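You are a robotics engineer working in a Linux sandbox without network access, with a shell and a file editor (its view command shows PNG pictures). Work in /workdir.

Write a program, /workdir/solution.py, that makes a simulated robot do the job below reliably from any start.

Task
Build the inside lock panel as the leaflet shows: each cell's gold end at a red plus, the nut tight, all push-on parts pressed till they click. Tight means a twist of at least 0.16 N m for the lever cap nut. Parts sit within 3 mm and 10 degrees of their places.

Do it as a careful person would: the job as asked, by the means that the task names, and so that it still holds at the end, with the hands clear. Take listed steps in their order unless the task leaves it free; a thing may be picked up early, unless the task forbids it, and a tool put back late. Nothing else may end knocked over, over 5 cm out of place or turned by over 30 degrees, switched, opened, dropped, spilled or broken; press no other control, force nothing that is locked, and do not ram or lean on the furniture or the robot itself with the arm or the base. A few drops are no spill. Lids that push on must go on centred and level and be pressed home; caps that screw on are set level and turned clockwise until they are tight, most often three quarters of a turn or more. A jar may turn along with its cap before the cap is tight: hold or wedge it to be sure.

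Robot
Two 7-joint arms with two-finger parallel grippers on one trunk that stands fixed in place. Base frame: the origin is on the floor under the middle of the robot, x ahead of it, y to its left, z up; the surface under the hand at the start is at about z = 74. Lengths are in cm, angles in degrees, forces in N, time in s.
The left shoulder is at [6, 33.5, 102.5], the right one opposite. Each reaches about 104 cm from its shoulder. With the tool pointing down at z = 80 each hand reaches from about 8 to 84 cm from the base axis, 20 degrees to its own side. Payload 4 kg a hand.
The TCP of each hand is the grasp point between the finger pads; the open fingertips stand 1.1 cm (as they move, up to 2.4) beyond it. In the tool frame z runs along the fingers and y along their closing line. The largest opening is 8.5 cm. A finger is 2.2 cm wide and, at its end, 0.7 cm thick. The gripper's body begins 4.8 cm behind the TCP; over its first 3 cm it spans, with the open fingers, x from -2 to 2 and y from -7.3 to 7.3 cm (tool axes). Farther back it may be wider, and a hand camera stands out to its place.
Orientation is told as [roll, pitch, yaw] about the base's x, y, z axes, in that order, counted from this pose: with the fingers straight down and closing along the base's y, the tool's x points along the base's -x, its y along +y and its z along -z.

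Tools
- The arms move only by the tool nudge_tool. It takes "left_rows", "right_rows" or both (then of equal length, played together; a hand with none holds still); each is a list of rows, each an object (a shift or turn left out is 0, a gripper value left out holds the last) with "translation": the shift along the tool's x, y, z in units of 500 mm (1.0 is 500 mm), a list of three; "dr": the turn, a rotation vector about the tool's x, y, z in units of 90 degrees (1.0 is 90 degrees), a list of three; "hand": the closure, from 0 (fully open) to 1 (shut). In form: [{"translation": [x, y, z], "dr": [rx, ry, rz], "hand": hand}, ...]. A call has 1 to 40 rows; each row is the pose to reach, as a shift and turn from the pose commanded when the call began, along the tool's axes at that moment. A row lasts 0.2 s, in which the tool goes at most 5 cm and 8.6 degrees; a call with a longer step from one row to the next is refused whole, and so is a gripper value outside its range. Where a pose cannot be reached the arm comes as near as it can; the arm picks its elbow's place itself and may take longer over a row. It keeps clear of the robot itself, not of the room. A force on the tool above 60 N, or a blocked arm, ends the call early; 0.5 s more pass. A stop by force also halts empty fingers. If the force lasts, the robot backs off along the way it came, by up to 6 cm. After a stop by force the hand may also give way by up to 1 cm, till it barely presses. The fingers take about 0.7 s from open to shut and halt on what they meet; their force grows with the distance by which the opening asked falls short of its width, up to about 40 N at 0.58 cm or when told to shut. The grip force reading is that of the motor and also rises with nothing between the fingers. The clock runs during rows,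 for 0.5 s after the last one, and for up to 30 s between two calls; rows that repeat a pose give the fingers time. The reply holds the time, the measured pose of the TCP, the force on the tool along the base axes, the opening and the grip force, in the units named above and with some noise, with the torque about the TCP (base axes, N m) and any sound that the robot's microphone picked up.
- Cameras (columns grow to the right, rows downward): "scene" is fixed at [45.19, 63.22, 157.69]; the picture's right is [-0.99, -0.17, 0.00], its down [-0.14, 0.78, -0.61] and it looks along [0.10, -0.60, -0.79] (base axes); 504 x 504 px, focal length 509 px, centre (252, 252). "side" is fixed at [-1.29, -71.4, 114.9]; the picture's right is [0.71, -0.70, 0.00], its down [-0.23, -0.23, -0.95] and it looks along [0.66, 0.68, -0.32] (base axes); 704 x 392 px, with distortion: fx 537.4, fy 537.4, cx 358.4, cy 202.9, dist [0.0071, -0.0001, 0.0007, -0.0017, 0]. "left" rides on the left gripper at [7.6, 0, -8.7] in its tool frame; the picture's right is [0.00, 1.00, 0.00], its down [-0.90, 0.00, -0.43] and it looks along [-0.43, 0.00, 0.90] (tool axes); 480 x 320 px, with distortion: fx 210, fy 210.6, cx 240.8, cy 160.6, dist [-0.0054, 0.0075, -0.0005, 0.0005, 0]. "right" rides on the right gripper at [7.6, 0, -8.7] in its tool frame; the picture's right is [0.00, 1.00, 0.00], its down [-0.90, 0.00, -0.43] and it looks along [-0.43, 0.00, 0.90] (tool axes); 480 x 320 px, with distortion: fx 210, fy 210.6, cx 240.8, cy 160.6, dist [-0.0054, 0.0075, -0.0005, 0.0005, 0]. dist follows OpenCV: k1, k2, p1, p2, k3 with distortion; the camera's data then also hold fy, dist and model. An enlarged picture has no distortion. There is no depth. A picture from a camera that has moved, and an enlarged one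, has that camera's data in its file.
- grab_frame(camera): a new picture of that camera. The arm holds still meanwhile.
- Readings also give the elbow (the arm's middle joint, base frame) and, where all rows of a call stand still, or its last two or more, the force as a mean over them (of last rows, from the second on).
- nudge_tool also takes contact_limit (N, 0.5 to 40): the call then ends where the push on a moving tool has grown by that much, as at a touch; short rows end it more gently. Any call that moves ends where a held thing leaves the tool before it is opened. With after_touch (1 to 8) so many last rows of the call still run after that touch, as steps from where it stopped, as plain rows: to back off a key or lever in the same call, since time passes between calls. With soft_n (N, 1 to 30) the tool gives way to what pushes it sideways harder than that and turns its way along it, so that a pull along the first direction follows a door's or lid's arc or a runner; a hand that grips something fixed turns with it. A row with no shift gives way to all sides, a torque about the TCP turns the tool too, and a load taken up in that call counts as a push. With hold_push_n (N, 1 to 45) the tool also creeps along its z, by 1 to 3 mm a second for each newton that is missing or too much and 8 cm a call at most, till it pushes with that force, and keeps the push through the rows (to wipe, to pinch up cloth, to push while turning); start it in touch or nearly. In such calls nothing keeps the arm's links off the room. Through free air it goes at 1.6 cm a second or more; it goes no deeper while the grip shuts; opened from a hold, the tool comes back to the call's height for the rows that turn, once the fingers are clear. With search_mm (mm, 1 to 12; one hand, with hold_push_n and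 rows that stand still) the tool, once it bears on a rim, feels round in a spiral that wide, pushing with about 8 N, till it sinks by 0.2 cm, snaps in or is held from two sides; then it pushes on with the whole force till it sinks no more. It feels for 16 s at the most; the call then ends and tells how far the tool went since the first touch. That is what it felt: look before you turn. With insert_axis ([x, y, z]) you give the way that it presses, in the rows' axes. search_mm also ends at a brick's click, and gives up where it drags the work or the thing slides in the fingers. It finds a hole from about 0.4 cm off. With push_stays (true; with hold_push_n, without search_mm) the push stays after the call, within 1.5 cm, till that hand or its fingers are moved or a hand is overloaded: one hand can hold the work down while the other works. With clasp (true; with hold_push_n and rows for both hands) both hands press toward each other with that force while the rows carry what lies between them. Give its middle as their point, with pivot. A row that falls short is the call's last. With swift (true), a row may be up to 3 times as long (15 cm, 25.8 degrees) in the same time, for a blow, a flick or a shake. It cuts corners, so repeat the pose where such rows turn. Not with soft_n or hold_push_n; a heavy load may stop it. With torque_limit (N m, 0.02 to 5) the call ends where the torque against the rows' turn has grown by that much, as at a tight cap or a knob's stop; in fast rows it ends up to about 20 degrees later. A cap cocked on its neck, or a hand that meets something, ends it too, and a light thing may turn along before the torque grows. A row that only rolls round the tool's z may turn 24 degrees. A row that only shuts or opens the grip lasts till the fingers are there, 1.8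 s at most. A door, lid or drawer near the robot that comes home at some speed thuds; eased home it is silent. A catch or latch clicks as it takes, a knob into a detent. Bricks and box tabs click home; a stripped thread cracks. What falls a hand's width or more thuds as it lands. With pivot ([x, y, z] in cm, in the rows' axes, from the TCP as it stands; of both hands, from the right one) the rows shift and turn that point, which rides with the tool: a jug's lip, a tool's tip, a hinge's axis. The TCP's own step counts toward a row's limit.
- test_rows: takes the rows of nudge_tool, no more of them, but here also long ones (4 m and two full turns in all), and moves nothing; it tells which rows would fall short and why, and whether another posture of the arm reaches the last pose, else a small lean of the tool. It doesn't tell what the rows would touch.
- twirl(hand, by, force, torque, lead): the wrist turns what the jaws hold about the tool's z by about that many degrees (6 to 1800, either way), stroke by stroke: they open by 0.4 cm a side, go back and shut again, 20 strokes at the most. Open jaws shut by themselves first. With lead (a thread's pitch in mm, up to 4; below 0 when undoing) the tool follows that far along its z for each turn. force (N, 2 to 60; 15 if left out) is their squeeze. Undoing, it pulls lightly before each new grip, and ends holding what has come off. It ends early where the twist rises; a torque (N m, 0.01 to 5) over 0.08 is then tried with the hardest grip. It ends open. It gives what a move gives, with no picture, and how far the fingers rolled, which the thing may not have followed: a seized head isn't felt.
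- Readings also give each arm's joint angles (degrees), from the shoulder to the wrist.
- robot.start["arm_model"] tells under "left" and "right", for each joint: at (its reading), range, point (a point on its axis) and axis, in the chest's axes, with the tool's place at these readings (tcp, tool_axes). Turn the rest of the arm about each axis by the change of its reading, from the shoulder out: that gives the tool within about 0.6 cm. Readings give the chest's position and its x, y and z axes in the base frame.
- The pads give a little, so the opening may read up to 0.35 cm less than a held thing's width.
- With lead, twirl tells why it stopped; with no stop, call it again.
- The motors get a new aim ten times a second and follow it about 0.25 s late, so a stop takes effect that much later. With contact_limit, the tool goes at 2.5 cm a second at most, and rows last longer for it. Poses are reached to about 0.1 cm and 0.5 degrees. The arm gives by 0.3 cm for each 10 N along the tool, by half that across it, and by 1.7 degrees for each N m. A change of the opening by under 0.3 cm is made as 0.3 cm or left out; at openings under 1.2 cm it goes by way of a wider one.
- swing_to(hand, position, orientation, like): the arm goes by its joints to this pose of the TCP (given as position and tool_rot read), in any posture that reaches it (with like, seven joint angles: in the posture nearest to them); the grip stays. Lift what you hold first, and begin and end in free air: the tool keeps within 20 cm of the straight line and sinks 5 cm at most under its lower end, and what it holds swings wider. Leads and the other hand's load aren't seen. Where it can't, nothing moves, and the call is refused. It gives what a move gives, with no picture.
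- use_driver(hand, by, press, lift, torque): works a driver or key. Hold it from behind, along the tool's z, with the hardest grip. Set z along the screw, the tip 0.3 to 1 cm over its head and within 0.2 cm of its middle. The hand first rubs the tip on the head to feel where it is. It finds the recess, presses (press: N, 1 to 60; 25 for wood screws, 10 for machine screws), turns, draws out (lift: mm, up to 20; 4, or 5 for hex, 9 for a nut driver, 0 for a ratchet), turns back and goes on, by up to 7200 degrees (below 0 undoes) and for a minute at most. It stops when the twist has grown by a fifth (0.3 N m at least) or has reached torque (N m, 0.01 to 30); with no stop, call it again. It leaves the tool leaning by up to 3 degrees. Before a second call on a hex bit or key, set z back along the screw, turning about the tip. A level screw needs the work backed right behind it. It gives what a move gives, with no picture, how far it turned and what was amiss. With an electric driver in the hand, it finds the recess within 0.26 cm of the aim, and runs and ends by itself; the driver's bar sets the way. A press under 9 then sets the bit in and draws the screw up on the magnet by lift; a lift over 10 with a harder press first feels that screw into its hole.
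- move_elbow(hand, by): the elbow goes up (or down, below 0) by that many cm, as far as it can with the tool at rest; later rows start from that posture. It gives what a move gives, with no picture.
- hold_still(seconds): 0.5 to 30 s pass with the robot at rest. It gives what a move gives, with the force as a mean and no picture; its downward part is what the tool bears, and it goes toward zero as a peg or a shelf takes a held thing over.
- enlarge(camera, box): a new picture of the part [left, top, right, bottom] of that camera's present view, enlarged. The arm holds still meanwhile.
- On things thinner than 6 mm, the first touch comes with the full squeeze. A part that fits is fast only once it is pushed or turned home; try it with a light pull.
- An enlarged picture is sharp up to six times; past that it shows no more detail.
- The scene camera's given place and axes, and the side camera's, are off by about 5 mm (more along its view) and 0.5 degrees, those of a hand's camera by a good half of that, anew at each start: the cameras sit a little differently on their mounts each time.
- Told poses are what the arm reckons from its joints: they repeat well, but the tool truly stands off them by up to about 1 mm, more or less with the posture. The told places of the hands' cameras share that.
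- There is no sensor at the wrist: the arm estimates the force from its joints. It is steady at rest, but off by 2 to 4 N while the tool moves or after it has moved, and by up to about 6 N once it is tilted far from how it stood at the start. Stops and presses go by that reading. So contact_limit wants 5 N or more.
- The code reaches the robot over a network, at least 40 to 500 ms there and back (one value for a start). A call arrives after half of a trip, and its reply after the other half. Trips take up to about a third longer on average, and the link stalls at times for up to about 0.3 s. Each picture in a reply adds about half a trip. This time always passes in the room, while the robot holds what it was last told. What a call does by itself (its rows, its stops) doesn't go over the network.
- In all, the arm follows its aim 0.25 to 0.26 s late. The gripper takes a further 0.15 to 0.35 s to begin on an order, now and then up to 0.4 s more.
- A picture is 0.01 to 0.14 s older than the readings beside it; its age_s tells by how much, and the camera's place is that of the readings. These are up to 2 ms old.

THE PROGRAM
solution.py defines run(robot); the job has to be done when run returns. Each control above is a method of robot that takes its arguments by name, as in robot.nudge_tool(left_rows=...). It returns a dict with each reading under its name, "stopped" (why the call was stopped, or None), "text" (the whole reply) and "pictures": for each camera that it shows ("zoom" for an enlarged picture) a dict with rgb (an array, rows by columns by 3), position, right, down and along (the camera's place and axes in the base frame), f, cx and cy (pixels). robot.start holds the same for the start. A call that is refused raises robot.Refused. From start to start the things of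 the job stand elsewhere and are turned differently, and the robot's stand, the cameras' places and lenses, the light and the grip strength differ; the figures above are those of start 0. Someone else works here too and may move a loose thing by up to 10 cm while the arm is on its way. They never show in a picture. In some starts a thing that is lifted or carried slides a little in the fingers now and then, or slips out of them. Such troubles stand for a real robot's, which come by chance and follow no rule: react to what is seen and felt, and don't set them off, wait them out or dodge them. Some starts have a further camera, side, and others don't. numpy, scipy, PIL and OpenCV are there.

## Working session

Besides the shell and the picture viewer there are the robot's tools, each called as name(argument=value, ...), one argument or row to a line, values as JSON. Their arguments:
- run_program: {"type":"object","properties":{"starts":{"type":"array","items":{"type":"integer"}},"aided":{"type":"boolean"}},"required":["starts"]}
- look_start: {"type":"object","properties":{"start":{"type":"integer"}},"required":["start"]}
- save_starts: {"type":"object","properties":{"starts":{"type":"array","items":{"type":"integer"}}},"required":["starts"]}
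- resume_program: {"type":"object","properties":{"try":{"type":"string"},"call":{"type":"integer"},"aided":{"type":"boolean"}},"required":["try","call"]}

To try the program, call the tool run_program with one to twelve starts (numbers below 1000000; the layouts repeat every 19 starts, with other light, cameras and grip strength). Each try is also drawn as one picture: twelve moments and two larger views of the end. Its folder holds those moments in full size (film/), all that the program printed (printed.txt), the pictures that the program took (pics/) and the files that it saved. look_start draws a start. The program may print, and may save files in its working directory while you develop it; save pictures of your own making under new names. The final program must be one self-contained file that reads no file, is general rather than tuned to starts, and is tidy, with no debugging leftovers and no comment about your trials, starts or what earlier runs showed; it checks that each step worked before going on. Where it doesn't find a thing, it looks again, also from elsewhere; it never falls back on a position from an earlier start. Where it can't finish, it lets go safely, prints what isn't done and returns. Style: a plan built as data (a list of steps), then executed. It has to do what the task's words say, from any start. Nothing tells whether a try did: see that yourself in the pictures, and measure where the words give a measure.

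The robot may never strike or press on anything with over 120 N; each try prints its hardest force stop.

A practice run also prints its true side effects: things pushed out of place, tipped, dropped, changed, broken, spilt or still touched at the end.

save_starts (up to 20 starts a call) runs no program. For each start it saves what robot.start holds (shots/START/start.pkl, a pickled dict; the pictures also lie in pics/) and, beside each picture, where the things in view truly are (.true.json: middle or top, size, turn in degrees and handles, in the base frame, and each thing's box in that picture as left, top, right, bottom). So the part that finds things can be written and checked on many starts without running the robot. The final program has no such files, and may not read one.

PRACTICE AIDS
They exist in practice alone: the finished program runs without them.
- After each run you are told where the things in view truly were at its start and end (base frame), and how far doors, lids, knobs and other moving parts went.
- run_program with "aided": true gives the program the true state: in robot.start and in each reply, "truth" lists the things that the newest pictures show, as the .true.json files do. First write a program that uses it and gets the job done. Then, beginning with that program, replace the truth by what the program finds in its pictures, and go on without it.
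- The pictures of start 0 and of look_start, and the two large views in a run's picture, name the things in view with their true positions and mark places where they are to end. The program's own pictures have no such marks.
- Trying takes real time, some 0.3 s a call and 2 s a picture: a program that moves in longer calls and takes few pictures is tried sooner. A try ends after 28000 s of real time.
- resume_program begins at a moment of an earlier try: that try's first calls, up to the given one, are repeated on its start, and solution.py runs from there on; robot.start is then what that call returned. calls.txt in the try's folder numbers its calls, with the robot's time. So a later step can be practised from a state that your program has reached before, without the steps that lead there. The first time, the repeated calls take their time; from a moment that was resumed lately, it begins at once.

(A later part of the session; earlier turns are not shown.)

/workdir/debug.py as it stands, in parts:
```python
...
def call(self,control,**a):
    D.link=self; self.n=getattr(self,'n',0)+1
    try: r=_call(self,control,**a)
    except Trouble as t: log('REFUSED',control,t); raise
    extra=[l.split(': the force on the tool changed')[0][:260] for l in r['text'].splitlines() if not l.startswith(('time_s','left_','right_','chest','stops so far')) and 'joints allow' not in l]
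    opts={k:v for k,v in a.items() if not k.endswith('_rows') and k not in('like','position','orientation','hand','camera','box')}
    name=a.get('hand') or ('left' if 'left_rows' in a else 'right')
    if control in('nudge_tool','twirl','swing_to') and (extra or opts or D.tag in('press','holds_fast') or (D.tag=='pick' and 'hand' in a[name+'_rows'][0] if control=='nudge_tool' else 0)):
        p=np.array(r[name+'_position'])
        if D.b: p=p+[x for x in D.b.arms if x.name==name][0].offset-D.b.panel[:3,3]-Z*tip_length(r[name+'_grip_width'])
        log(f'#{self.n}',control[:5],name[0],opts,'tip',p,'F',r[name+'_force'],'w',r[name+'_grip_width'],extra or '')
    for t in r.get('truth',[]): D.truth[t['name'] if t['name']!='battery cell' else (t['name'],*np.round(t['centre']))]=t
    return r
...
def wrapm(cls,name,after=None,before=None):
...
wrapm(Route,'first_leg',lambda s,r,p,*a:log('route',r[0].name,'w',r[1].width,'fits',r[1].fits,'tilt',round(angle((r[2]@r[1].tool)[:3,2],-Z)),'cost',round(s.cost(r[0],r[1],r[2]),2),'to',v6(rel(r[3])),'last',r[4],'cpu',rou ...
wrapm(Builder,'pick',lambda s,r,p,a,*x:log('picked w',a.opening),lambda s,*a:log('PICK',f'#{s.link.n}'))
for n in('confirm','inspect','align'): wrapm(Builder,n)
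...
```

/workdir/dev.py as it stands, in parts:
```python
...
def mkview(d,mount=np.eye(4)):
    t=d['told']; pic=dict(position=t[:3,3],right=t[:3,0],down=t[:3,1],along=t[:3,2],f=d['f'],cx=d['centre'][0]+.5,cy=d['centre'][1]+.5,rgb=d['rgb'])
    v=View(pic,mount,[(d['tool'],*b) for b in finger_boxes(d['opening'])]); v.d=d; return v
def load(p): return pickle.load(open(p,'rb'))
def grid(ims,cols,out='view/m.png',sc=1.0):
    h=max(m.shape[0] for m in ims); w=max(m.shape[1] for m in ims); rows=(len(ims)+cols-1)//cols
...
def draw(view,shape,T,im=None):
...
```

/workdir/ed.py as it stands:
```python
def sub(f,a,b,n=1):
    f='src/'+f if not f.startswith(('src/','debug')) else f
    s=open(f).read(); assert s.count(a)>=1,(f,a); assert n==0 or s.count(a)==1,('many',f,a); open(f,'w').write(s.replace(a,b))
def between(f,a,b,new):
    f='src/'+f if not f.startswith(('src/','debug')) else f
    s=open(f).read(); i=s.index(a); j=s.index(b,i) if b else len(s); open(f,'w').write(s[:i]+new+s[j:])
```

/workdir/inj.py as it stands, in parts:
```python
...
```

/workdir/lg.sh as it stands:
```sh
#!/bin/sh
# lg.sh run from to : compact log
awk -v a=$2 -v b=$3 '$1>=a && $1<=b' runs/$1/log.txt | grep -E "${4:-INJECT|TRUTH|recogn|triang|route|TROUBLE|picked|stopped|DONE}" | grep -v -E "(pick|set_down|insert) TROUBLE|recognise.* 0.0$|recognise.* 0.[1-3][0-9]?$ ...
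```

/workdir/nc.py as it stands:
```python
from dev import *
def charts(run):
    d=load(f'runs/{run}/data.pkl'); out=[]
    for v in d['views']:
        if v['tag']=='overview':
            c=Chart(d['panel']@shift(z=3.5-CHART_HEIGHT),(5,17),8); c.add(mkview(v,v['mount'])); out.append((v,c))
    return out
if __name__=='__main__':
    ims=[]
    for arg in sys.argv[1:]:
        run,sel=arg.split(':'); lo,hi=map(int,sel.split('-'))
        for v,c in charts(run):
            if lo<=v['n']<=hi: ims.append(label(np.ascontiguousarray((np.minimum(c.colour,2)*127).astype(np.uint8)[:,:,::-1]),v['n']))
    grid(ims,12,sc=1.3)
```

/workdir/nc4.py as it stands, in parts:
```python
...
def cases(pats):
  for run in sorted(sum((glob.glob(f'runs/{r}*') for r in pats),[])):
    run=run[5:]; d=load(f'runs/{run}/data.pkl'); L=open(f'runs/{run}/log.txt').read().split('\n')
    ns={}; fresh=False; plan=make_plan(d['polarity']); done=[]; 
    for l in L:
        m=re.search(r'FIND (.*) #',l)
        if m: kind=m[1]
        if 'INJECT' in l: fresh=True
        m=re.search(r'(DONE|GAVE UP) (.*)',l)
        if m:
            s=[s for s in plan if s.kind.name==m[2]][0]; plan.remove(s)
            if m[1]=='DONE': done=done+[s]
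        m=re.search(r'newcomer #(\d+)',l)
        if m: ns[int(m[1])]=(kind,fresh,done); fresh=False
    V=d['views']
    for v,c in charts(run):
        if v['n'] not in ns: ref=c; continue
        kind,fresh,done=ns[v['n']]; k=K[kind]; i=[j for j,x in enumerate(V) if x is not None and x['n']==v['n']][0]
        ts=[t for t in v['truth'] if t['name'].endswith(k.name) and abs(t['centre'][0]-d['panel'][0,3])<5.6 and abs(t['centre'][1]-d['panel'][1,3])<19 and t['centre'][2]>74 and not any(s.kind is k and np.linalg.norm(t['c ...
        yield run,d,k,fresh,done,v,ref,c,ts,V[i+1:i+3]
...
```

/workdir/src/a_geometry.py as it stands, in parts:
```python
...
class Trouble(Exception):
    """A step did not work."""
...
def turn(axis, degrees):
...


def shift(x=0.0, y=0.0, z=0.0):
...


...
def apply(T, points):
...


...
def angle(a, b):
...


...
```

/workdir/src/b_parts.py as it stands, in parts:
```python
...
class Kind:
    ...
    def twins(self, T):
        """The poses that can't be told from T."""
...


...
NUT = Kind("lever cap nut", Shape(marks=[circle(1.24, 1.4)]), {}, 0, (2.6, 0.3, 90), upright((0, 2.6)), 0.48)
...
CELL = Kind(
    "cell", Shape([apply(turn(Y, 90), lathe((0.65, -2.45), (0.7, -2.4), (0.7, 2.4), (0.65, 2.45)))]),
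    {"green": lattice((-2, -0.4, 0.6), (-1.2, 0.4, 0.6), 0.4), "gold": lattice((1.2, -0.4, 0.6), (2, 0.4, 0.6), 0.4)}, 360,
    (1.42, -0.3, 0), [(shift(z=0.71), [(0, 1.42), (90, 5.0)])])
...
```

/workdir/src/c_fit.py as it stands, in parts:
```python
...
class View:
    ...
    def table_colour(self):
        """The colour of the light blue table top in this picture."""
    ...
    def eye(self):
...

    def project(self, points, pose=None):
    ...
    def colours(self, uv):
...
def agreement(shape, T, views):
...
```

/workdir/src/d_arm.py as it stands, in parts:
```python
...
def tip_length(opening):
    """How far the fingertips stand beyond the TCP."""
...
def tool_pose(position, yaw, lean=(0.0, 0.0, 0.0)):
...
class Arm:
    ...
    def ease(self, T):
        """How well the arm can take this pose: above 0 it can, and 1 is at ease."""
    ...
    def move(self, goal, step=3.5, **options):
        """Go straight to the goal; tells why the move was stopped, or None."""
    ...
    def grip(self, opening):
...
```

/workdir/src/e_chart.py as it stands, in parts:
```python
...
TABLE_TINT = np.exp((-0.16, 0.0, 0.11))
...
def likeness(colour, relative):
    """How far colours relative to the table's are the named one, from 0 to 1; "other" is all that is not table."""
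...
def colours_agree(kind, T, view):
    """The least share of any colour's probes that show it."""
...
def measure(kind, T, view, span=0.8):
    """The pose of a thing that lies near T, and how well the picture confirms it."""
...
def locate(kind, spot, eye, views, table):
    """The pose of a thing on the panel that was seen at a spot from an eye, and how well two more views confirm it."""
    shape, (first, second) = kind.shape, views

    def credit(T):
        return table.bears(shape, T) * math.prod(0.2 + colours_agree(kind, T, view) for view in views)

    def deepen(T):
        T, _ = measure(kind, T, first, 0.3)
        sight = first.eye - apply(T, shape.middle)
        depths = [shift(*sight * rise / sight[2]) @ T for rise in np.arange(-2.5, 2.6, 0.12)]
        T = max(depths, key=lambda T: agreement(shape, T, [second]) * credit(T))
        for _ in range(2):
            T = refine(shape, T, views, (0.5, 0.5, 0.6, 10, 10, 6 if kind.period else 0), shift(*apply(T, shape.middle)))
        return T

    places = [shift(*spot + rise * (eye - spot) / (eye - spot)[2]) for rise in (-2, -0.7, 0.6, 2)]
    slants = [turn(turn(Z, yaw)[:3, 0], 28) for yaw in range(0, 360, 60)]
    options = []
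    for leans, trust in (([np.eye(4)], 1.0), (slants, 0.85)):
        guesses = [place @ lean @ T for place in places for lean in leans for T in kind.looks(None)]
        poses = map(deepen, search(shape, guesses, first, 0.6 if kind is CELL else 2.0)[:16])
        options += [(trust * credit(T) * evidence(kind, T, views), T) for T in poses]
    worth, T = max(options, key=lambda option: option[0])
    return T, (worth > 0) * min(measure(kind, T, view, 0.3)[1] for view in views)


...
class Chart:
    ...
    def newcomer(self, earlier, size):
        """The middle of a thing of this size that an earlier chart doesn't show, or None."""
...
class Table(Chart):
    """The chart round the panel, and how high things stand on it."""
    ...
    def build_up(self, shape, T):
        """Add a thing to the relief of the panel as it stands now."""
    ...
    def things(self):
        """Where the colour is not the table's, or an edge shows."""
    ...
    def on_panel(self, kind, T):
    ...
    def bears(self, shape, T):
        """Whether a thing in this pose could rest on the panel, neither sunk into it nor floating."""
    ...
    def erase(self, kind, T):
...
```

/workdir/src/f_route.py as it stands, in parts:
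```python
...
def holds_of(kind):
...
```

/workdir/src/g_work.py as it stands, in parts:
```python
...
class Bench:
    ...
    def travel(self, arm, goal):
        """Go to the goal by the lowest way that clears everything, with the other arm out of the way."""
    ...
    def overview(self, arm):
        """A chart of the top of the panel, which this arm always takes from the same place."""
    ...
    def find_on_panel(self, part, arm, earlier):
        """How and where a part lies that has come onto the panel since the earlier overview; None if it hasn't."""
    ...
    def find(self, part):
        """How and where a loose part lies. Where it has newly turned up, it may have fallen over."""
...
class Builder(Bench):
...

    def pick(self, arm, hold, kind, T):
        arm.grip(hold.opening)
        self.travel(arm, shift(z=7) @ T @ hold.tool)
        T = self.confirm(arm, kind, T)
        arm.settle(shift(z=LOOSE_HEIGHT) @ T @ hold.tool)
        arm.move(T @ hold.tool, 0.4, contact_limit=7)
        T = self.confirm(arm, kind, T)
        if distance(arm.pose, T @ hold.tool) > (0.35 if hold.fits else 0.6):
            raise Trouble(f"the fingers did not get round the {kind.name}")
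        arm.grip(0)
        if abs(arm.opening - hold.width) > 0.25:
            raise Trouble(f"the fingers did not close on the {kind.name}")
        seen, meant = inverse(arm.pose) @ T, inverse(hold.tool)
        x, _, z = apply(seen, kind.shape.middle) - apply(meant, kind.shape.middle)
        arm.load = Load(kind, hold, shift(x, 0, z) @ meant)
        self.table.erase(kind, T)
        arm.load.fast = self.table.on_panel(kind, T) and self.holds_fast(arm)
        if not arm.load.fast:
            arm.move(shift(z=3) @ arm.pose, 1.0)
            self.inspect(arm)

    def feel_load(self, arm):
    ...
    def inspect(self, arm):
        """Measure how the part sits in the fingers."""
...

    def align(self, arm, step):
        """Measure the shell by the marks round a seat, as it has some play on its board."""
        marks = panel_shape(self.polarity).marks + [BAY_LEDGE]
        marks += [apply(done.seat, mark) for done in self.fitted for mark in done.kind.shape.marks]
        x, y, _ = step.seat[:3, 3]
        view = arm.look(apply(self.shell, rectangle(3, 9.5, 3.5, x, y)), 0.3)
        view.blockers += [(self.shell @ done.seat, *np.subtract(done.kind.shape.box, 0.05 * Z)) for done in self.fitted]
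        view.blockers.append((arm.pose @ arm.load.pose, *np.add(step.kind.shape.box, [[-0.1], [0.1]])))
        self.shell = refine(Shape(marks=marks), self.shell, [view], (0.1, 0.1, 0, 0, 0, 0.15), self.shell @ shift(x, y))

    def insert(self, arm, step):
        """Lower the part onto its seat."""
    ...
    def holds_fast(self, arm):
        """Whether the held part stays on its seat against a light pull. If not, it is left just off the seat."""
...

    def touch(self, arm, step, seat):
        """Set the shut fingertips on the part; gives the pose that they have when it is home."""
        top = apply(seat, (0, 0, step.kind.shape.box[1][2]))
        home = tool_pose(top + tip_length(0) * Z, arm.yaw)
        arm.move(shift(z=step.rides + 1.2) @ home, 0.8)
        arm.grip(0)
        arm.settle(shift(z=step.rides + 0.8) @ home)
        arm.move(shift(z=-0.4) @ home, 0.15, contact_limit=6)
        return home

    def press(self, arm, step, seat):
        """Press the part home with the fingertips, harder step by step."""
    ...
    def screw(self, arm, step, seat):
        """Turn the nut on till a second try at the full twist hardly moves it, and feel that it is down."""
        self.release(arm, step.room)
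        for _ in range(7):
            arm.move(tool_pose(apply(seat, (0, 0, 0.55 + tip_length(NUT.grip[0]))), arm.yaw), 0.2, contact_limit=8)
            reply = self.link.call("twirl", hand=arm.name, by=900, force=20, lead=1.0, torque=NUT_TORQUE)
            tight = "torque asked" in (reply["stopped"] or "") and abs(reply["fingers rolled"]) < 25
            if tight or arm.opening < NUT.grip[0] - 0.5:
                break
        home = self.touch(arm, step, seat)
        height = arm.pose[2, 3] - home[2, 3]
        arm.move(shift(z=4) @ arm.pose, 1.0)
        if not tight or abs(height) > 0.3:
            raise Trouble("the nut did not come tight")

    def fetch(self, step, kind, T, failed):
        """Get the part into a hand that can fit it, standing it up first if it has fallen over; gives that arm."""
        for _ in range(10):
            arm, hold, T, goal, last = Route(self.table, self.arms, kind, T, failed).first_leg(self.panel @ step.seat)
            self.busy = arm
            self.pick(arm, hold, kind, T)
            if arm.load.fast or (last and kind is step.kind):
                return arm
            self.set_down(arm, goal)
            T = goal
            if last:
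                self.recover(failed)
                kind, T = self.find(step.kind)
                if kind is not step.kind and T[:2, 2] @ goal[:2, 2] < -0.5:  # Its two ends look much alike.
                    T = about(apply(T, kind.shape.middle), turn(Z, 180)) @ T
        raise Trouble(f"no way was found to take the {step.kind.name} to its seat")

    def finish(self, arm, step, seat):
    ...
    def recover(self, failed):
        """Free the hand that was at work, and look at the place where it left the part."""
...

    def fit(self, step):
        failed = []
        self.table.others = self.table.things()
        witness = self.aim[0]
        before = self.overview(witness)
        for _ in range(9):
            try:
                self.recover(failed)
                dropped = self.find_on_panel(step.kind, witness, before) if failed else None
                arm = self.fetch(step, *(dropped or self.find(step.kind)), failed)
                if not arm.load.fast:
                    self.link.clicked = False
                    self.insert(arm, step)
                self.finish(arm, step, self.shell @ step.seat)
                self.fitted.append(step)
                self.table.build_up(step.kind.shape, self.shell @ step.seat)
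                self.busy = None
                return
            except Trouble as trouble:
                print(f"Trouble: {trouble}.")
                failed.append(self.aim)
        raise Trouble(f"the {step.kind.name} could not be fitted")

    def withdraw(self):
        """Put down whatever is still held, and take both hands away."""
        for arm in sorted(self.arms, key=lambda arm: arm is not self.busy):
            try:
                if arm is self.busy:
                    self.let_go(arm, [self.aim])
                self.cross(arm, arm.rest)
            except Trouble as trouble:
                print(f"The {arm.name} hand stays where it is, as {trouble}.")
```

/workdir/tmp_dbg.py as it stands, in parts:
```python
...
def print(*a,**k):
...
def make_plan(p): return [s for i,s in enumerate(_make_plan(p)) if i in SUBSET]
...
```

run_program(
  starts=[40,45,50,55,22,25],
  aided=true,
)

```text
start 40: the program ran to its end; ended at 1434 s after 696 calls; force stops 0; side effects: none; picture: runs/035_start40/film.png
truly, at the start (base frame, cm): large trim ring middle [50.5, 31.1, 74.4], turned -106.0 degrees; medium trim ring middle [64.8, 17.6, 74.4], turned -98.0 degrees; small trim ring middle [58.4, 26.8, 74.4], turned 14.0 degrees; paddle lever middle [45.6, 19.1, 75.2], turned 0.0 degrees; battery cell middle [41.5, -23.0, 74.7], turned -154.0 degrees; battery cell middle [41.0, -30.8, 74.7], turned 164.0 degrees; battery cell middle [45.6, -48.8, 75.3], turned 90.0 degrees; battery cell middle [40.4, -55.4, 74.7], turned 53.0 degrees; lever cap nut middle [72.4, 6.1, 74.7], turned -136.0 degrees; turn piece middle [48.6, -24.1, 75.0], turned 19.0 degrees; privacy button middle [70.7, -12.2, 74.8], turned -51.0 degrees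; lamp lens middle [46.5, -5.8, 74.6], turned 43.0 degrees; radio module middle [45.6, 6.4, 74.5], turned -128.0 degrees; cell bay cover middle [54.0, -59.0, 74.6], turned -160.0 degrees; cell rest middle [47.5, -42.0, 74.5], turned -90.0 degrees; inside panel shell middle [59.0, -10.0, 78.1], turned -90.0 degrees
truly, at the end (base frame, cm): large trim ring middle [50.5, 31.1, 74.4], turned -106.0 degrees; medium trim ring middle [64.8, 17.6, 74.4], turned -98.0 degrees; small trim ring middle [58.4, 26.8, 74.4], turned 14.0 degrees; paddle lever middle [45.6, 19.1, 75.2], turned 0.0 degrees; battery cell middle [59.2, -24.7, 76.6], turned -90.0 degrees; battery cell middle [59.2, -21.0, 76.6], turned 90.0 degrees; battery cell middle [59.2, -22.7, 76.6], turned -90.0 degrees; battery cell middle [59.2, -19.1, 76.6], turned 90.0 degrees; lever cap nut middle [72.4, 6.1, 74.7], turned -136.0 degrees; turn piece middle [48.6, -24.1, 75.0], turned 19.0 degrees; privacy button middle [70.7, -12.2, 74.8], turned -51.0 degrees; lamp lens middle [46.5, -5.8, 74.6], turned 43.0 degrees; radio module middle [60.2, -15.3, 76.6], turned 141.0 degrees; cell bay cover middle [59.1, -19.6, 77.9], turned -90.0 degrees; cell rest middle [47.5, -42.0, 74.5], turned -90.0 degrees

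start 45: the program ran to its end; ended at 1178 s after 663 calls; force stops 0; side effects: none; picture: runs/035_start45/film.png
truly, at the start (base frame, cm): large trim ring middle [38.8, 43.7, 74.4], turned -112.0 degrees; medium trim ring middle [50.9, 31.3, 74.4], turned 170.0 degrees; small trim ring middle [69.2, 17.9, 74.4], turned -61.0 degrees; paddle lever middle [57.2, 43.6, 75.2], turned 118.0 degrees; battery cell middle [39.2, -14.4, 74.7], turned -129.0 degrees; battery cell middle [36.5, -30.5, 75.0], turned 109.0 degrees; battery cell middle [34.6, -39.8, 74.7], turned -152.0 degrees; battery cell middle [42.8, -43.3, 75.1], turned 166.0 degrees; lever cap nut middle [56.2, 24.2, 74.7], turned -16.0 degrees; turn piece middle [66.6, 34.7, 75.0], turned -81.0 degrees; privacy button middle [38.3, 4.9, 74.8], turned -134.0 degrees; lamp lens middle [43.7, 3.4, 74.6], turned 170.0 degrees; radio module middle [69.6, -4.6, 74.5], turned 175.0 degrees; cell bay cover middle [66.7, -27.3, 74.6], turned -147.0 degrees; inside panel shell middle [54.0, 0.0, 78.1], turned -90.0 degrees; cell rest middle [42.5, -32.8, 74.5], turned -89.0 degrees
truly, at the end (base frame, cm): large trim ring middle [38.8, 43.7, 74.4], turned -112.0 degrees; medium trim ring middle [50.9, 31.3, 74.4], turned 170.0 degrees; small trim ring middle [69.2, 17.9, 74.4], turned -61.0 degrees; paddle lever middle [57.2, 43.6, 75.2], turned 118.0 degrees; battery cell middle [54.2, -13.0, 76.6], turned -90.0 degrees; battery cell middle [54.2, -11.0, 76.6], turned 90.0 degrees; battery cell middle [54.2, -14.8, 76.6], turned 90.0 degrees; battery cell middle [54.2, -9.3, 76.6], turned 90.0 degrees; lever cap nut middle [56.2, 24.2, 74.7], turned -16.0 degrees; turn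 piece middle [66.6, 34.7, 75.0], turned -81.0 degrees; privacy button middle [38.3, 4.9, 74.8], turned -134.0 degrees; lamp lens middle [43.7, 3.4, 74.6], turned 170.0 degrees; radio module middle [54.1, -5.9, 76.7], turned 91.0 degrees; cell bay cover middle [49.1, -13.2, 76.3], turned -81.0 degrees; cell rest middle [42.5, -32.8, 74.5], turned -89.0 degrees

start 50: the program ran to its end; ended at 1849 s after 834 calls; force stops 0; side effects: none; picture: runs/035_start50/film.png
truly, at the start (base frame, cm): large trim ring middle [43.9, 32.6, 74.4], turned -78.0 degrees; medium trim ring middle [42.7, 39.8, 74.4], turned 114.0 degrees; small trim ring middle [42.2, 21.4, 74.4], turned -121.0 degrees; paddle lever middle [72.0, 28.0, 75.2], turned 165.0 degrees; battery cell middle [46.8, -19.6, 74.7], turned 43.0 degrees; battery cell middle [55.9, -24.9, 74.7], turned 85.0 degrees; battery cell middle [51.4, -39.5, 75.3], turned -99.0 degrees; battery cell middle [42.6, -36.9, 74.7], turned -153.0 degrees; lever cap nut middle [53.2, 31.4, 74.7], turned 121.0 degrees; turn piece middle [70.8, 3.9, 75.0], turned 164.0 degrees; privacy button middle [67.5, -2.5, 74.8], turned -105.0 degrees; lamp lens middle [38.5, 3.7, 74.6], turned 164.0 degrees; radio module middle [71.7, -12.6, 74.5], turned 109.0 degrees; cell bay cover middle [71.0, -28.4, 74.6], turned -61.0 degrees; inside panel shell middle [59.0, -5.0, 78.1], turned -90.0 degrees; cell rest middle [51.8, -37.2, 74.5], turned -99.0 degrees
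truly, at the end (base frame, cm): large trim ring middle [43.9, 32.6, 74.4], turned -78.0 degrees; medium trim ring middle [42.7, 39.8, 74.4], turned 114.0 degrees; small trim ring middle [42.2, 21.4, 74.4], turned -121.0 degrees; paddle lever middle [72.0, 28.0, 75.2], turned 165.0 degrees; battery cell middle [59.0, -14.3, 76.6], turned -90.0 degrees; battery cell middle [59.1, -19.7, 76.9], turned 93.0 degrees; battery cell middle [59.1, -17.8, 76.8], turned -90.0 degrees; battery cell middle [59.1, -16.0, 76.6], turned 90.0 degrees; lever cap nut middle [53.2, 31.4, 74.7], turned 121.0 degrees; turn piece middle [70.8, 3.9, 75.0], turned 164.0 degrees; privacy button middle [67.5, -2.5, 74.8], turned -105.0 degrees; lamp lens middle [38.5, 3.7, 74.6], turned 164.0 degrees; radio module middle [59.1, -10.8, 76.7], turned 91.0 degrees; cell bay cover middle [59.1, -14.6, 77.9], turned -90.0 degrees; cell rest middle [51.8, -37.2, 74.5], turned -99.0 degrees

start 55: the program ran to its end; ended at 1249 s after 700 calls; force stops 0; side effects: none; picture: runs/035_start55/film.png
truly, at the start (base frame, cm): large trim ring middle [44.5, 24.9, 74.4], turned -76.0 degrees; medium trim ring middle [37.5, 30.9, 74.4], turned -154.0 degrees; small trim ring middle [39.0, 37.5, 74.4], turned -177.0 degrees; paddle lever middle [58.7, 37.5, 75.2], turned -113.0 degrees; battery cell middle [38.9, -1.7, 74.7], turned 70.0 degrees; battery cell middle [35.9, -20.5, 74.7], turned 15.0 degrees; battery cell middle [49.3, -23.6, 75.1], turned -128.0 degrees; battery cell middle [34.2, -33.2, 74.7], turned 30.0 degrees; lever cap nut middle [64.7, 26.5, 74.7], turned 100.0 degrees; turn piece middle [35.9, 14.4, 75.0], turned -123.0 degrees; privacy button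 middle [46.4, 10.1, 74.8], turned 8.0 degrees; lamp lens middle [67.4, -8.0, 74.6], turned -177.0 degrees; radio module middle [66.7, 16.9, 74.5], turned -98.0 degrees; cell bay cover middle [58.6, -28.8, 74.6], turned -112.0 degrees; cell rest middle [44.3, -24.4, 74.5], turned -99.0 degrees; inside panel shell middle [54.0, 10.0, 78.1], turned -90.0 degrees
truly, at the end (base frame, cm): large trim ring middle [44.5, 24.9, 74.4], turned -76.0 degrees; medium trim ring middle [37.5, 30.9, 74.4], turned -154.0 degrees; small trim ring middle [39.0, 37.5, 74.4], turned -177.0 degrees; paddle lever middle [58.7, 37.5, 75.2], turned -113.0 degrees; battery cell middle [54.2, -4.6, 76.6], turned 90.0 degrees; battery cell middle [54.1, -1.0, 76.6], turned -90.0 degrees; battery cell middle [54.0, 0.8, 76.6], turned -91.0 degrees; battery cell middle [54.2, -2.9, 76.6], turned -90.0 degrees; lever cap nut middle [64.7, 26.5, 74.7], turned 100.0 degrees; turn piece middle [35.9, 14.4, 75.0], turned -123.0 degrees; privacy button middle [46.4, 10.1, 74.8], turned 8.0 degrees; lamp lens middle [67.4, -8.0, 74.6], turned -177.0 degrees; radio module middle [54.1, 4.2, 76.7], turned 91.0 degrees; cell bay cover middle [54.1, 0.4, 77.9], turned -90.0 degrees; cell rest middle [44.3, -24.4, 74.5], turned -99.0 degrees

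start 22: the program ran to its end; ended at 1461 s after 777 calls; force stops 0; side effects: none; picture: runs/035_start22/film.png
truly, at the start (base frame, cm): large trim ring middle [63.9, 35.4, 74.4], turned 91.0 degrees; medium trim ring middle [44.9, 23.8, 74.4], turned -135.0 degrees; small trim ring middle [52.4, 37.8, 74.4], turned 113.0 degrees; paddle lever middle [74.3, 42.0, 75.2], turned 65.0 degrees; battery cell middle [47.6, -7.7, 74.7], turned -32.0 degrees; battery cell middle [41.5, -14.7, 74.7], turned 119.0 degrees; battery cell middle [58.0, -33.5, 74.7], turned -80.0 degrees; battery cell middle [41.0, -31.0, 74.7], turned 27.0 degrees; lever cap nut middle [59.0, 28.1, 74.7], turned 147.0 degrees; turn piece middle [54.6, 45.7, 75.0], turned 37.0 degrees; privacy button middle [44.5, 0.6, 74.8], turned -158.0 degrees; lamp lens middle [46.9, 32.1, 74.6], turned -34.0 degrees; radio module middle [76.8, -20.3, 74.5], turned -7.0 degrees; cell bay cover middle [61.4, -24.3, 74.6], turned -90.0 degrees; inside panel shell middle [59.0, 5.0, 78.1], turned -90.0 degrees; cell rest middle [47.5, -27.0, 74.5], turned -90.0 degrees
truly, at the end (base frame, cm): large trim ring middle [63.9, 35.4, 74.4], turned 91.0 degrees; medium trim ring middle [44.9, 23.8, 74.4], turned -135.0 degrees; small trim ring middle [52.4, 37.8, 74.4], turned 113.0 degrees; paddle lever middle [74.3, 42.0, 75.2], turned 65.0 degrees; battery cell middle [59.2, -7.9, 76.6], turned -90.0 degrees; battery cell middle [59.2, -4.2, 76.9], turned -93.0 degrees; battery cell middle [59.2, -9.7, 76.6], turned -90.0 degrees; battery cell middle [59.2, -6.1, 76.6], turned 90.0 degrees; lever cap nut middle [59.0, 28.1, 74.7], turned 147.0 degrees; turn piece middle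 [54.6, 45.7, 75.0], turned 37.0 degrees; privacy button middle [44.5, 0.6, 74.8], turned -158.0 degrees; lamp lens middle [46.9, 32.1, 74.6], turned -34.0 degrees; radio module middle [59.1, -0.8, 76.7], turned 90.0 degrees; cell bay cover middle [59.1, -4.7, 77.9], turned -90.0 degrees; cell rest middle [47.5, -27.0, 74.5], turned -90.0 degrees

start 25: the program ran to its end; ended at 1353 s after 730 calls; force stops 0; side effects: none; picture: runs/035_start25/film.png
truly, at the start (base frame, cm): large trim ring middle [54.3, 25.6, 74.4], turned 142.0 degrees; medium trim ring middle [59.1, 44.7, 74.4], turned -145.0 degrees; small trim ring middle [47.1, 13.7, 74.4], turned 154.0 degrees; paddle lever middle [71.2, 36.1, 75.2], turned -138.0 degrees; battery cell middle [52.8, -8.8, 74.7], turned 66.0 degrees; battery cell middle [52.5, -29.7, 75.3], turned -90.0 degrees; battery cell middle [52.9, -37.3, 75.3], turned 178.0 degrees; battery cell middle [60.8, -44.9, 74.7], turned -179.0 degrees; lever cap nut middle [49.5, 8.2, 74.7], turned -151.0 degrees; turn piece middle [80.9, 7.7, 75.0], turned -88.0 degrees; privacy button middle [55.8, -3.2, 74.8], turned 38.0 degrees; lamp lens middle [54.8, -17.9, 74.6], turned 168.0 degrees; radio module middle [49.4, -17.7, 74.5], turned 8.0 degrees; cell bay cover middle [74.8, -32.1, 74.6], turned -147.0 degrees; cell rest middle [52.5, -32.0, 74.5], turned -90.0 degrees; inside panel shell middle [64.0, 0.0, 78.1], turned -90.0 degrees
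truly, at the end (base frame, cm): large trim ring middle [54.3, 25.6, 74.4], turned 142.0 degrees; medium trim ring middle [59.1, 44.7, 74.4], turned -145.0 degrees; small trim ring middle [47.1, 13.7, 74.4], turned 154.0 degrees; paddle lever middle [71.2, 36.1, 75.2], turned -138.0 degrees; battery cell middle [64.1, -9.1, 76.6], turned -90.0 degrees; battery cell middle [64.2, -14.6, 76.6], turned -91.0 degrees; battery cell middle [64.2, -12.8, 76.6], turned -90.0 degrees; battery cell middle [64.2, -11.0, 76.6], turned 90.0 degrees; lever cap nut middle [49.5, 8.2, 74.7], turned -151.0 degrees; turn piece middle [80.9, 7.7, 75.0], turned -88.0 degrees; privacy button middle [55.8, -3.2, 74.8], turned 38.0 degrees; lamp lens middle [54.8, -17.9, 74.6], turned 168.0 degrees; radio module middle [64.1, -5.6, 76.8], turned 90.0 degrees; cell bay cover middle [64.1, -9.5, 77.9], turned -90.0 degrees; cell rest middle [52.5, -32.0, 74.5], turned -90.0 degrees
```

```bash
cd /workdir; ./py inj.py 035
```

```text
== 035_start22
  module 261.0 (-0.7 -11.8 3.1) t90 N+ p p p DONE
  cell 562.9 (-11.5 -12.6 0.7) t0 N- !round N- !round N- p p DONE
  cell@ 980.2 (0.0 -9.1 2.9) t50 N+ !round N+ !round N+ !round N+ !round N+ !round N+ !round N+ !round N+ !round GAVE
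  cover 1358.4 (0.4 -8.3 4.2) t1 N+ p DONE
== 035_start25
  module 237.1 (-0.5 -10.5 3.1) t118 N+ p p p DONE
  cell 518.2 (0.4 -14.8 3.3) t112 N+ !round N+ !round N+ !round N+ !round N+ !on N+ !hand N+ !hand N+ !round GAVE
  cell@ 934.4 (0.2 -9.3 2.8) t24 N+ !on N+ !on N+ !round N+ !round N+ !round N+ !round N+ !round N+ !round GAVE
  cover@ 1247.1 (1.1 -9.4 4.2) t0 N+ p DONE
== 035_start40
  module 238.4 (1.0 -5.5 2.6) t90 N+ !round N+ !round N+ !round N+ !round N+ !round N+ !round N+ !round N+ !round GAVE
  cell 874.8 (-0.4 -13.7 3.4) t141 N+ p p DONE
  cell 1225.9 (-2.4 -5.7 4.1) t113 N+ p DONE
  cover 1337.3 (-1.7 -10.3 4.1) t0 N+ p DONE
== 035_start45
  module@ 273.2 (0.1 -5.9 3.3) t2 N+ p DONE
  cell 467.8 (-0.5 -12.4 3.3) t28 N+ p DONE
  cell 782.4 (-0.6 -13.7 3.9) t170 N+ p DONE
  cover 913.5 (-4.8 -13.4 2.2) t39 N+ !found N+ GAVE
== 035_start50
  module 341.8 (-0.3 -9.3 3.1) t90 N+ !round N+ p p p DONE
  cell@ 726.7 (0.3 -14.3 3.2) t70 N+ !round N+ !round N+ !round N+ !round N+ !round N+ !round N+ !round N+ !round GAVE
  cell@ 1387.3 (0.3 -14.7 2.9) t74 N+ !round N+ !on N+ !on N+ !on N+ !on N+ !on N+ !round N+ !round GAVE
== 035_start55
  module@ 211.2 (0.0 -7.1 2.8) t76 N+ p p p DONE
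  cell 479.2 (-5.2 -34.7 1.2) t89 N- p DONE
  cell@ 894.4 (0.3 -14.6 2.6) t9 N+ !found N+ GAVE
  cover@ 1151.0 (0.2 -9.7 4.0) t0 N+ p DONE
```

```bash
cd /workdir && G="INJECT|TRUTH|locate|recog|triang|route|PRINT|picked|stopped|DONE|GAVE|confirm #|contact_limit': 7"; ./lg.sh 035_start22 560 760 "$G" | grep -v " TROUBLE" | cut -c1-100 | head -30; echo; ./lg.sh 035_start40 238 400 "$G" | grep -v " TROUBLE" | cut -c1-100 | head -22; echo;  ./lg.sh 035_start55 894 940 "$G"
```

```text
 562.9 INJECT DROP cell [-0.81 -1.67 0.] 4.6
 566.9 TRUTH [-11.48 -12.6 0.72] tilt 0 seat [ 0. -14.64 2.58]
 566.9 PRINT Trouble: injected drop.
 577.8 rec cell #279 [-0.19 -22.35 0.69] 0.79
 579.6 tri [-0.19 -22.31 0.69] 0.57
 579.6 route right w 5.0 tilt 0 cost 4.71 to [-13.63 4.75 0.72] last False
 588.7 confirm #284 [-0.05 -0.08 0.] 0.99
 594.4 #288 nudge r {'contact_limit': 7} tip [ -0.01 -22.38 1.32] F [-2.7, -1.2, 3.1] w 6.11 ['stopp
 594.4 confirm #289 [-0.01 0.02 0.] 0.91
 594.4 PRINT Trouble: the fingers did not get round the cell.
 609.8 rec cell #297 [-0.19 -22.35 0.69] 0.77
 611.6 tri [-0.18 -22.35 0.69] 0.54
 611.6 route right w 5.0 tilt 0 cost 4.97 to [-13.63 4.75 0.72] last False
 621.0 confirm #302 [0.03 0. 0.] 0.76
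 626.8 #306 nudge r {'contact_limit': 7} tip [ 0.01 -22.46 1.26] F [-1.9, -0.6, 4.2] w 6.14 ['stoppe
 626.8 confirm #307 [0.02 0.02 0.] 0.71
 626.8 PRINT Trouble: the fingers did not get round the cell.
 640.2 rec cell #315 [-0.19 -22.35 0.69] 0.82
 642.1 tri [-0.17 -22.31 0.69] 0.7
 642.1 route right w 5.0 tilt 25 cost 5.21 to [-16.62 -10.26 0.7] last False
 649.9 confirm #320 [0.02 -0.04 0.] 0.68
 655.4 #324 nudge r {'contact_limit': 7} tip [ -0.16 -22.43 0.92] F [-0.8, 1.9, 3.9] w 6.14 
 655.4 confirm #325 [0.03 -0.06 0.] 0.77
 658.9 picked w 5.06
 669.8 #336 nudge r {'contact_limit': 6} tip [-16.6 -10.6 0.75] F [-1.1, 0.5, 2.1] w 5.06 ['stopped 
 673.0 route left w 1.42 tilt 0 cost 0.13 to [0. -14.64 2.58] last True
 693.3 confirm #342 [-0.12 -0.06 0.] 0.97
 699.0 #346 nudge l {'contact_limit': 7} tip [-16.77 -10.29 0.45] F [1.2, 1.2, -1.3] w 2.5 
 699.0 confirm #347 [-0. 0. 0.] 0.88
 702.0 picked w 1.41

 238.4 INJECT DROP module [-2.92 2.75 0.] 4.8
 242.5 TRUTH [0.99 -5.54 2.6] tilt 90 seat [ 0. -5.8 1.33]
 242.5 PRINT Trouble: injected drop.
 266.6 locate module #136 [ 0.88 -5.47 2.58] zaxis [1. -0.05 0.] 0.81
 266.6 locate module on a long edge #136 [ 1.06 -5.96 3.91] zaxis [-0.57 0.13 0.81] 0.45
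 266.6 locate module on a short edge #136 [ 1.51 -4.09 4.93] zaxis [1. 0. 0.01] 0.46
 266.6 route right w 2.8 tilt 0 cost 11.91 to [1.63 -26.47 0.53] last False
 309.3 confirm #142 [0.01 -0.03 0.] 0.88
 313.8 #145 nudge r {'contact_limit': 7} tip [ 0.95 -5.52 3.52] F [-1.4, -0.1, 2.2] w 3.89 ['stopped
 313.8 confirm #146 [-0.03 0.05 0.] 0.9
 313.8 PRINT Trouble: the fingers did not get round the module.
 333.6 locate module #155 [ 0.87 -5.46 2.57] zaxis [1. -0.05 -0.] 0.83
 333.6 locate module on a long edge #155 [0.86 -5.3 4.2] zaxis [-0.42 0.15 0.9 ] 0.52
 333.6 locate module on a short edge #155 [ 0.96 -4.1 4.88] zaxis [ 1. -0.01 -0.02] 0.44
 333.6 route right w 2.8 tilt 0 cost 12.26 to [-12.3 -5.59 0.51] last False
 384.9 confirm #161 [0.01 0.01 0.] 0.97
 390.2 #165 nudge r {'contact_limit': 7} tip [ 0.93 -5.46 3.55] F [-0.3, -0.2, 1.2] w 3.89 ['stopped
 390.2 confirm #166 [0.02 -0.02 0.] 0.97
 390.2 PRINT Trouble: the fingers did not get round the module.

 894.4 INJECT DROP cell [0. 0. 0.] 6.4
 898.6 TRUTH [0.31 -14.64 2.6] tilt 9 seat [ 0. -9.21 2.58]
 898.6 PRINT Trouble: injected drop.
 910.0 locate cell #495 [0.26 -9.18 3.7] zaxis [ 0.02 -0.06 1. ] 0.0
```

```bash
cd /workdir && ./py lo.py 035 +cell
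```

```text
22  550 cell   true [ 0.  -9.1  2.9] t50 | err [-0.01 -0.3  -0.39] t3 [0.63] 6s
25  262 cell   true [  0.4 -14.8   3.3] t112 | err [-0.07  0.1   0.22] t4 [0.84] 6s
25  510 cell   true [ 0.2 -9.3  2.8] t24 | err [0.09 0.09 0.85] t4 [0.77] 6s
40  329 cell   true [ -0.4 -13.7   3.4] t141 | err [-0.17  0.02 -0.13] t13 [0.89] 6s
40  571 cell   true [-2.4 -5.7  4.1] t113 | err [-0.1   0.07 -0.14] t13 [0.91] 6s
45  232 cell   true [ -0.5 -12.4   3.3] t28 | err [-0.    0.19  0.18] t6 [0.77] 6s
45  446 cell   true [ -0.6 -13.7   3.9] t170 | err [-0.07  0.19  0.11] t2 [0.87] 6s
50  328 cell   true [  0.3 -14.3   3.2] t70 | err [-0.04 -0.1  -0.16] t25 [0.54] 6s
50  614 cell   true [ 0.3 -9.3  2.8] t5 | err [0.01 0.16 0.68] t24 [0.64] 6s
55  495 cell   true [ 0.1 -9.3  2.6] t50 | [0.0] 6s
```

View /workdir/view/m.png

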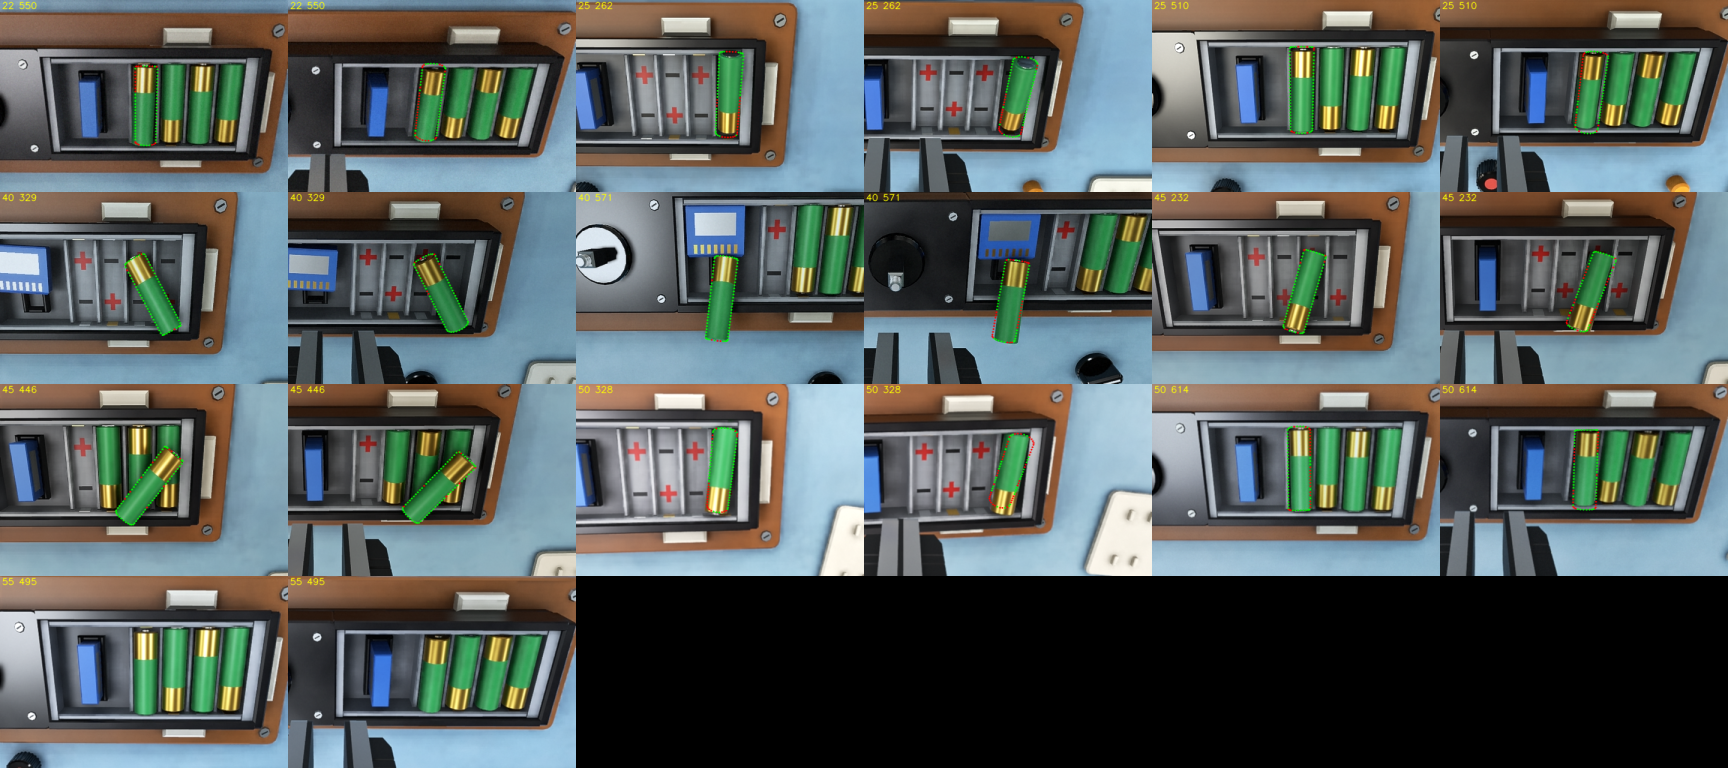

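```bash
cd /workdir && cat > seat0.py <<'EOF'
from nc4 import *
for run,d,part,fresh,done,v,ref,c,ts,nx in cases(['034','035']):
    if part is not CELL or not fresh or len(nx)<2 or 'spot' not in nx[0]: continue
    spot=c.newcomer(ref,part.shape.size); eye=mkview(v,v['mount']).eye
    if spot is None: continue
    views=[mkview(x,x['mount']) for x in nx]
    steps=[s for s in make_plan(d['polarity']) if s.kind is CELL]; s=min(steps,key=lambda s:np.linalg.norm((d['panel']@s.seat)[:2,3]-spot[:2]))
    seat=shift(z=0.4)@d['panel']@s.seat; p=seat[:3,3]; q=eye+(spot-eye)*(p[2]-eye[2])/(spot[2]-eye[2])
    def sh(T,w):
        o=[]
        for colour,points in CELL.probes.items():
            seen=w.colours(w.project(apply(T,points))[None]); seen[...,0]*=np.where(seen[...,0]>250,1.3,1); o.append(likeness(colour,seen/(TABLE_TINT*w.table_colour[1])).mean())
        return np.array(o)
    print(run[2:3],run[-2:],nx[0]['n'],'slot',steps.index(s),(q-p)[:2],'as seat',sh(seat,views[0]),sh(seat,views[1]),'flipped',sh(seat@turn(Z,180),views[0]))
EOF
./py seat0.py
```

```text
4 22 334 slot 2 [ 1.11 -0.02] as seat [0.74 0.  ] [1.   0.22] flipped [0. 0.]
4 22 650 slot 3 [0.13 2.07] as seat [0. 0.] [0. 0.] flipped [0. 0.]
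4 25 479 slot 3 [0.07 1.94] as seat [0. 0.] [0. 0.] flipped [0. 0.]
4 40 300 slot 1 [-0.09  0.1 ] as seat [0. 0.] [0. 0.] flipped [1.  0.7]
4 45 259 slot 1 [-0.14 -0.71] as seat [0. 0.] [0.11 0.  ] flipped [0.67 0.62]
4 50 244 slot 1 [ 0.25 -0.34] as seat [0. 0.] [0. 0.] flipped [0.87 1.  ]
4 55 700 slot 3 [0.55 0.  ] as seat [1.   0.88] [1. 1.] flipped [0. 0.]
5 22 550 slot 3 [ 0.18 -0.11] as seat [1.   0.79] [1. 1.] flipped [0. 0.]
5 25 262 slot 0 [0.28 0.16] as seat [1.   0.93] [1.   0.89] flipped [0. 0.]
5 25 510 slot 3 [-0.05  0.06] as seat [1.  0.7] [1.   0.83] flipped [0. 0.]
5 40 329 slot 1 [-0.26 -0.76] as seat [0.   0.58] [0.11 0.7 ] flipped [0. 0.]
5 40 571 slot 3 [-2.04  3.24] as seat [0. 0.] [0. 0.] flipped [0. 0.]
5 45 232 slot 2 [-0.6  -0.94] as seat [0.   0.28] [0.   0.44] flipped [0.06 0.  ]
5 45 446 slot 1 [-0.75 -0.61] as seat [1.   0.56] [1.   0.67] flipped [0. 0.]
5 50 328 slot 0 [-0.2   0.29] as seat [1.   0.67] [1.   0.67] flipped [0. 0.]
5 50 614 slot 3 [-0.16 -0.18] as seat [1.   0.58] [1.   0.69] flipped [0. 0.]
5 55 495 slot 3 [ 0.16 -0.14] as seat [1.   0.86] [1.  0.8] flipped [0. 0.]
```

```bash
cd /workdir && cat > seat1.py <<'EOF'
from nc4 import *
for run,d,part,fresh,done,v,ref,c,ts,nx in cases(['035_start55']):
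    if part is not CELL or not fresh or len(nx)<2 or nx[0]['n']!=495: continue
    table=Table(d['panel'])
    for s in done: table.build_up(s.kind.shape,d['panel']@s.seat)
    views=[mkview(x,x['mount']) for x in nx]; spot=c.newcomer(ref,part.shape.size); eye=mkview(v,v['mount']).eye
    T,s=locate(CELL,spot,eye,views,table); print(T[:3,3]-d['panel'][:3,3],T[:3,0],s,table.bears(CELL.shape,T),[(agreement(CELL.shape,T,[w]),colours_agree(CELL,T,w)) for w in views])
    seat=d['panel']@[s for s in make_plan(d['polarity']) if s.kind is CELL][3].seat
    print(seat[:3,0],[[round(x,2) for x in (agreement(CELL.shape,shift(z=z)@seat,[w]),measure(CELL,shift(z=z)@seat,w,.3)[1])] for w in views for z in (0,.4)])
    grid([draw(w,CELL.shape,P) for P in (T,seat) for w in views],4)
EOF
./py seat1.py
```

```text
[ 0.27 -9.19  3.69] [ 1.    0.   -0.03] 0.0 True [(0.8333333333333334, np.float64(0.8250215416216533)), (0.6025641025641025, np.float64(0.6639681187606673))]
[ 1.  0. -0.] [[0.49, np.float64(0.65)], [0.55, np.float64(0.0)], [0.47, np.float64(0.66)], [0.36, np.float64(0.55)]]
```

```bash
cd /workdir && ./py - <<'EOF'
from ed import *
sub('e_chart.py','''    worth, T = max(options, key=lambda option: option[0])
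    return T, (worth > 0) * min(measure(kind, T, view, 0.3)[1] for view in views)
''','''    _, T = max(options, key=lambda option: option[0])
    return T, (credit(T) > 0.2) * agreement(shape, T, views)
''')
sub('g_work.py','''        self.table.erase(kind, T)
        arm.load.fast = self.table.on_panel(kind, T) and self.holds_fast(arm)
        if not arm.load.fast:
            arm.move(shift(z=3) @ arm.pose, 1.0)
            self.inspect(arm)
''','''        self.table.erase(kind, T)
''')
sub('g_work.py','''    def pick(self, arm, hold, kind, T):
''','''    def grasp(self, arm, hold, kind, T):
''')
sub('g_work.py','''            self.pick(arm, hold, kind, T)
            if arm.load.fast or (last and kind is step.kind):
                return arm
''','''            self.grasp(arm, hold, kind, T)
            if self.on_seat(step, kind, T) and self.holds_fast(arm):
                arm.load.fast = True
                return arm
            arm.move(shift(z=3) @ arm.pose, 1.0)
            self.inspect(arm)
            if last and kind is step.kind:
                return arm
''')
sub('g_work.py','''    def fetch(self, step''','''    def on_seat(self, step, kind, T):
        """Whether a thing is this step's part, lying the right way round on its seat."""
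        seat = self.shell @ step.seat
        x, y, z = (T - seat)[:3, 3]
        lined_up = any(angle(P[:3, 0], seat[:3, 0]) < 25 for P in kind.twins(T))
        return kind is step.kind and lined_up and np.hypot(x, y) < 0.7 and abs(z) < 1.5

    def fetch(self, step''')
between('g_work.py','    def fit(self, step):','    def withdraw(','''    def attempt(self, step, kind, T, failed):
        """Fit the part from where it lies. A cell that has fallen into its slot lies too low to grip, and is only pressed."""
        if kind is CELL and self.on_seat(step, kind, T):
            poses = [(arm, self.shell @ step.seat @ hold.tool) for arm in self.arms for hold in holds_of(kind) if hold.fits]
            arm, pose = max(poses, key=lambda option: option[0].ease(option[1]))
            self.travel(arm, shift(z=5) @ pose)
            return self.press(arm, step)
        arm = self.fetch(step, kind, T, failed)
        if not arm.load.fast:
            self.link.clicked = False
            self.insert(arm, step)
        self.finish(arm, step)

    def fit(self, step):
        """Carry out one step of the plan, and after a mishap look for the part and try again."""
        failed = []
        self.table.others = self.table.things()
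        witness = self.aim[0]
        before = self.overview(witness)
        for _ in range(9):
            try:
                self.recover(failed)
                dropped = self.find_on_panel(step.kind, witness, before) if failed else None
                self.attempt(step, *(dropped or self.find(step.kind)), failed)
                self.fitted.append(step)
                self.table.build_up(step.kind.shape, self.shell @ step.seat)
                self.busy = None
                return
            except Trouble as trouble:
                print(f"Trouble: {trouble}.")
                failed.append(self.aim)
        raise Trouble(f"the {step.kind.name} could not be fitted")

''')
s=open('src/g_work.py').read()
s=s.replace('arm, step, seat)','arm, step)')
s=s.replace('top = apply(seat, (0, 0, step.kind','top = apply(self.shell @ step.seat, (0, 0, step.kind')
s=s.replace('''        for _ in range(7):
            arm.move(tool_pose(apply(seat, (0, 0, 0.55 + tip_length(NUT.grip[0]))), arm.yaw), 0.2, contact_limit=8)''','''        middle = apply(self.shell @ step.seat, (0, 0, 0.55 + tip_length(NUT.grip[0])))
        for _ in range(7):
            arm.move(tool_pose(middle, arm.yaw), 0.2, contact_limit=8)''')
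open('src/g_work.py','w').write(s)
sub('debug.py',"wrapm(Builder,'pick'","wrapm(Builder,'grasp'")
sub('debug.py',"D.tag=='pick'","D.tag=='grasp'")
EOF
grep -n "seat" src/g_work.py | grep -v "step.seat" | cut -c1-150; ./py lo.py 033 034 035 | sed -E 's/ true \[.*\] t/ t/' | cut -c1-90
```

```text
250:        """Measure the shell by the marks round a seat, as it has some play on its board."""
252:        marks += [apply(done.seat, mark) for done in self.fitted for mark in done.kind.shape.marks]
255:        view.blockers += [(self.shell @ done.seat, *np.subtract(done.kind.shape.box, 0.05 * Z)) for done in self.fitted]
260:        """Lower the part onto its seat."""
282:        raise Trouble(f"the {step.kind.name} does not go onto its seat")
285:        """Whether the held part stays on its seat against a light pull. If not, it is left just off the seat."""
334:    def on_seat(self, step, kind, T):
335:        """Whether a thing is this step's part, lying the right way round on its seat."""
337:        x, y, z = (T - seat)[:3, 3]
338:        lined_up = any(angle(P[:3, 0], seat[:3, 0]) < 25 for P in kind.twins(T))
347:            if self.on_seat(step, kind, T) and self.holds_fast(arm):
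361:        raise Trouble(f"no way was found to take the {step.kind.name} to its seat")
398:        if kind is CELL and self.on_seat(step, kind, T):
Still running in the background as job /tmp/bash_jobs.1000/2bc7394b6c76 (pid 10077).
```

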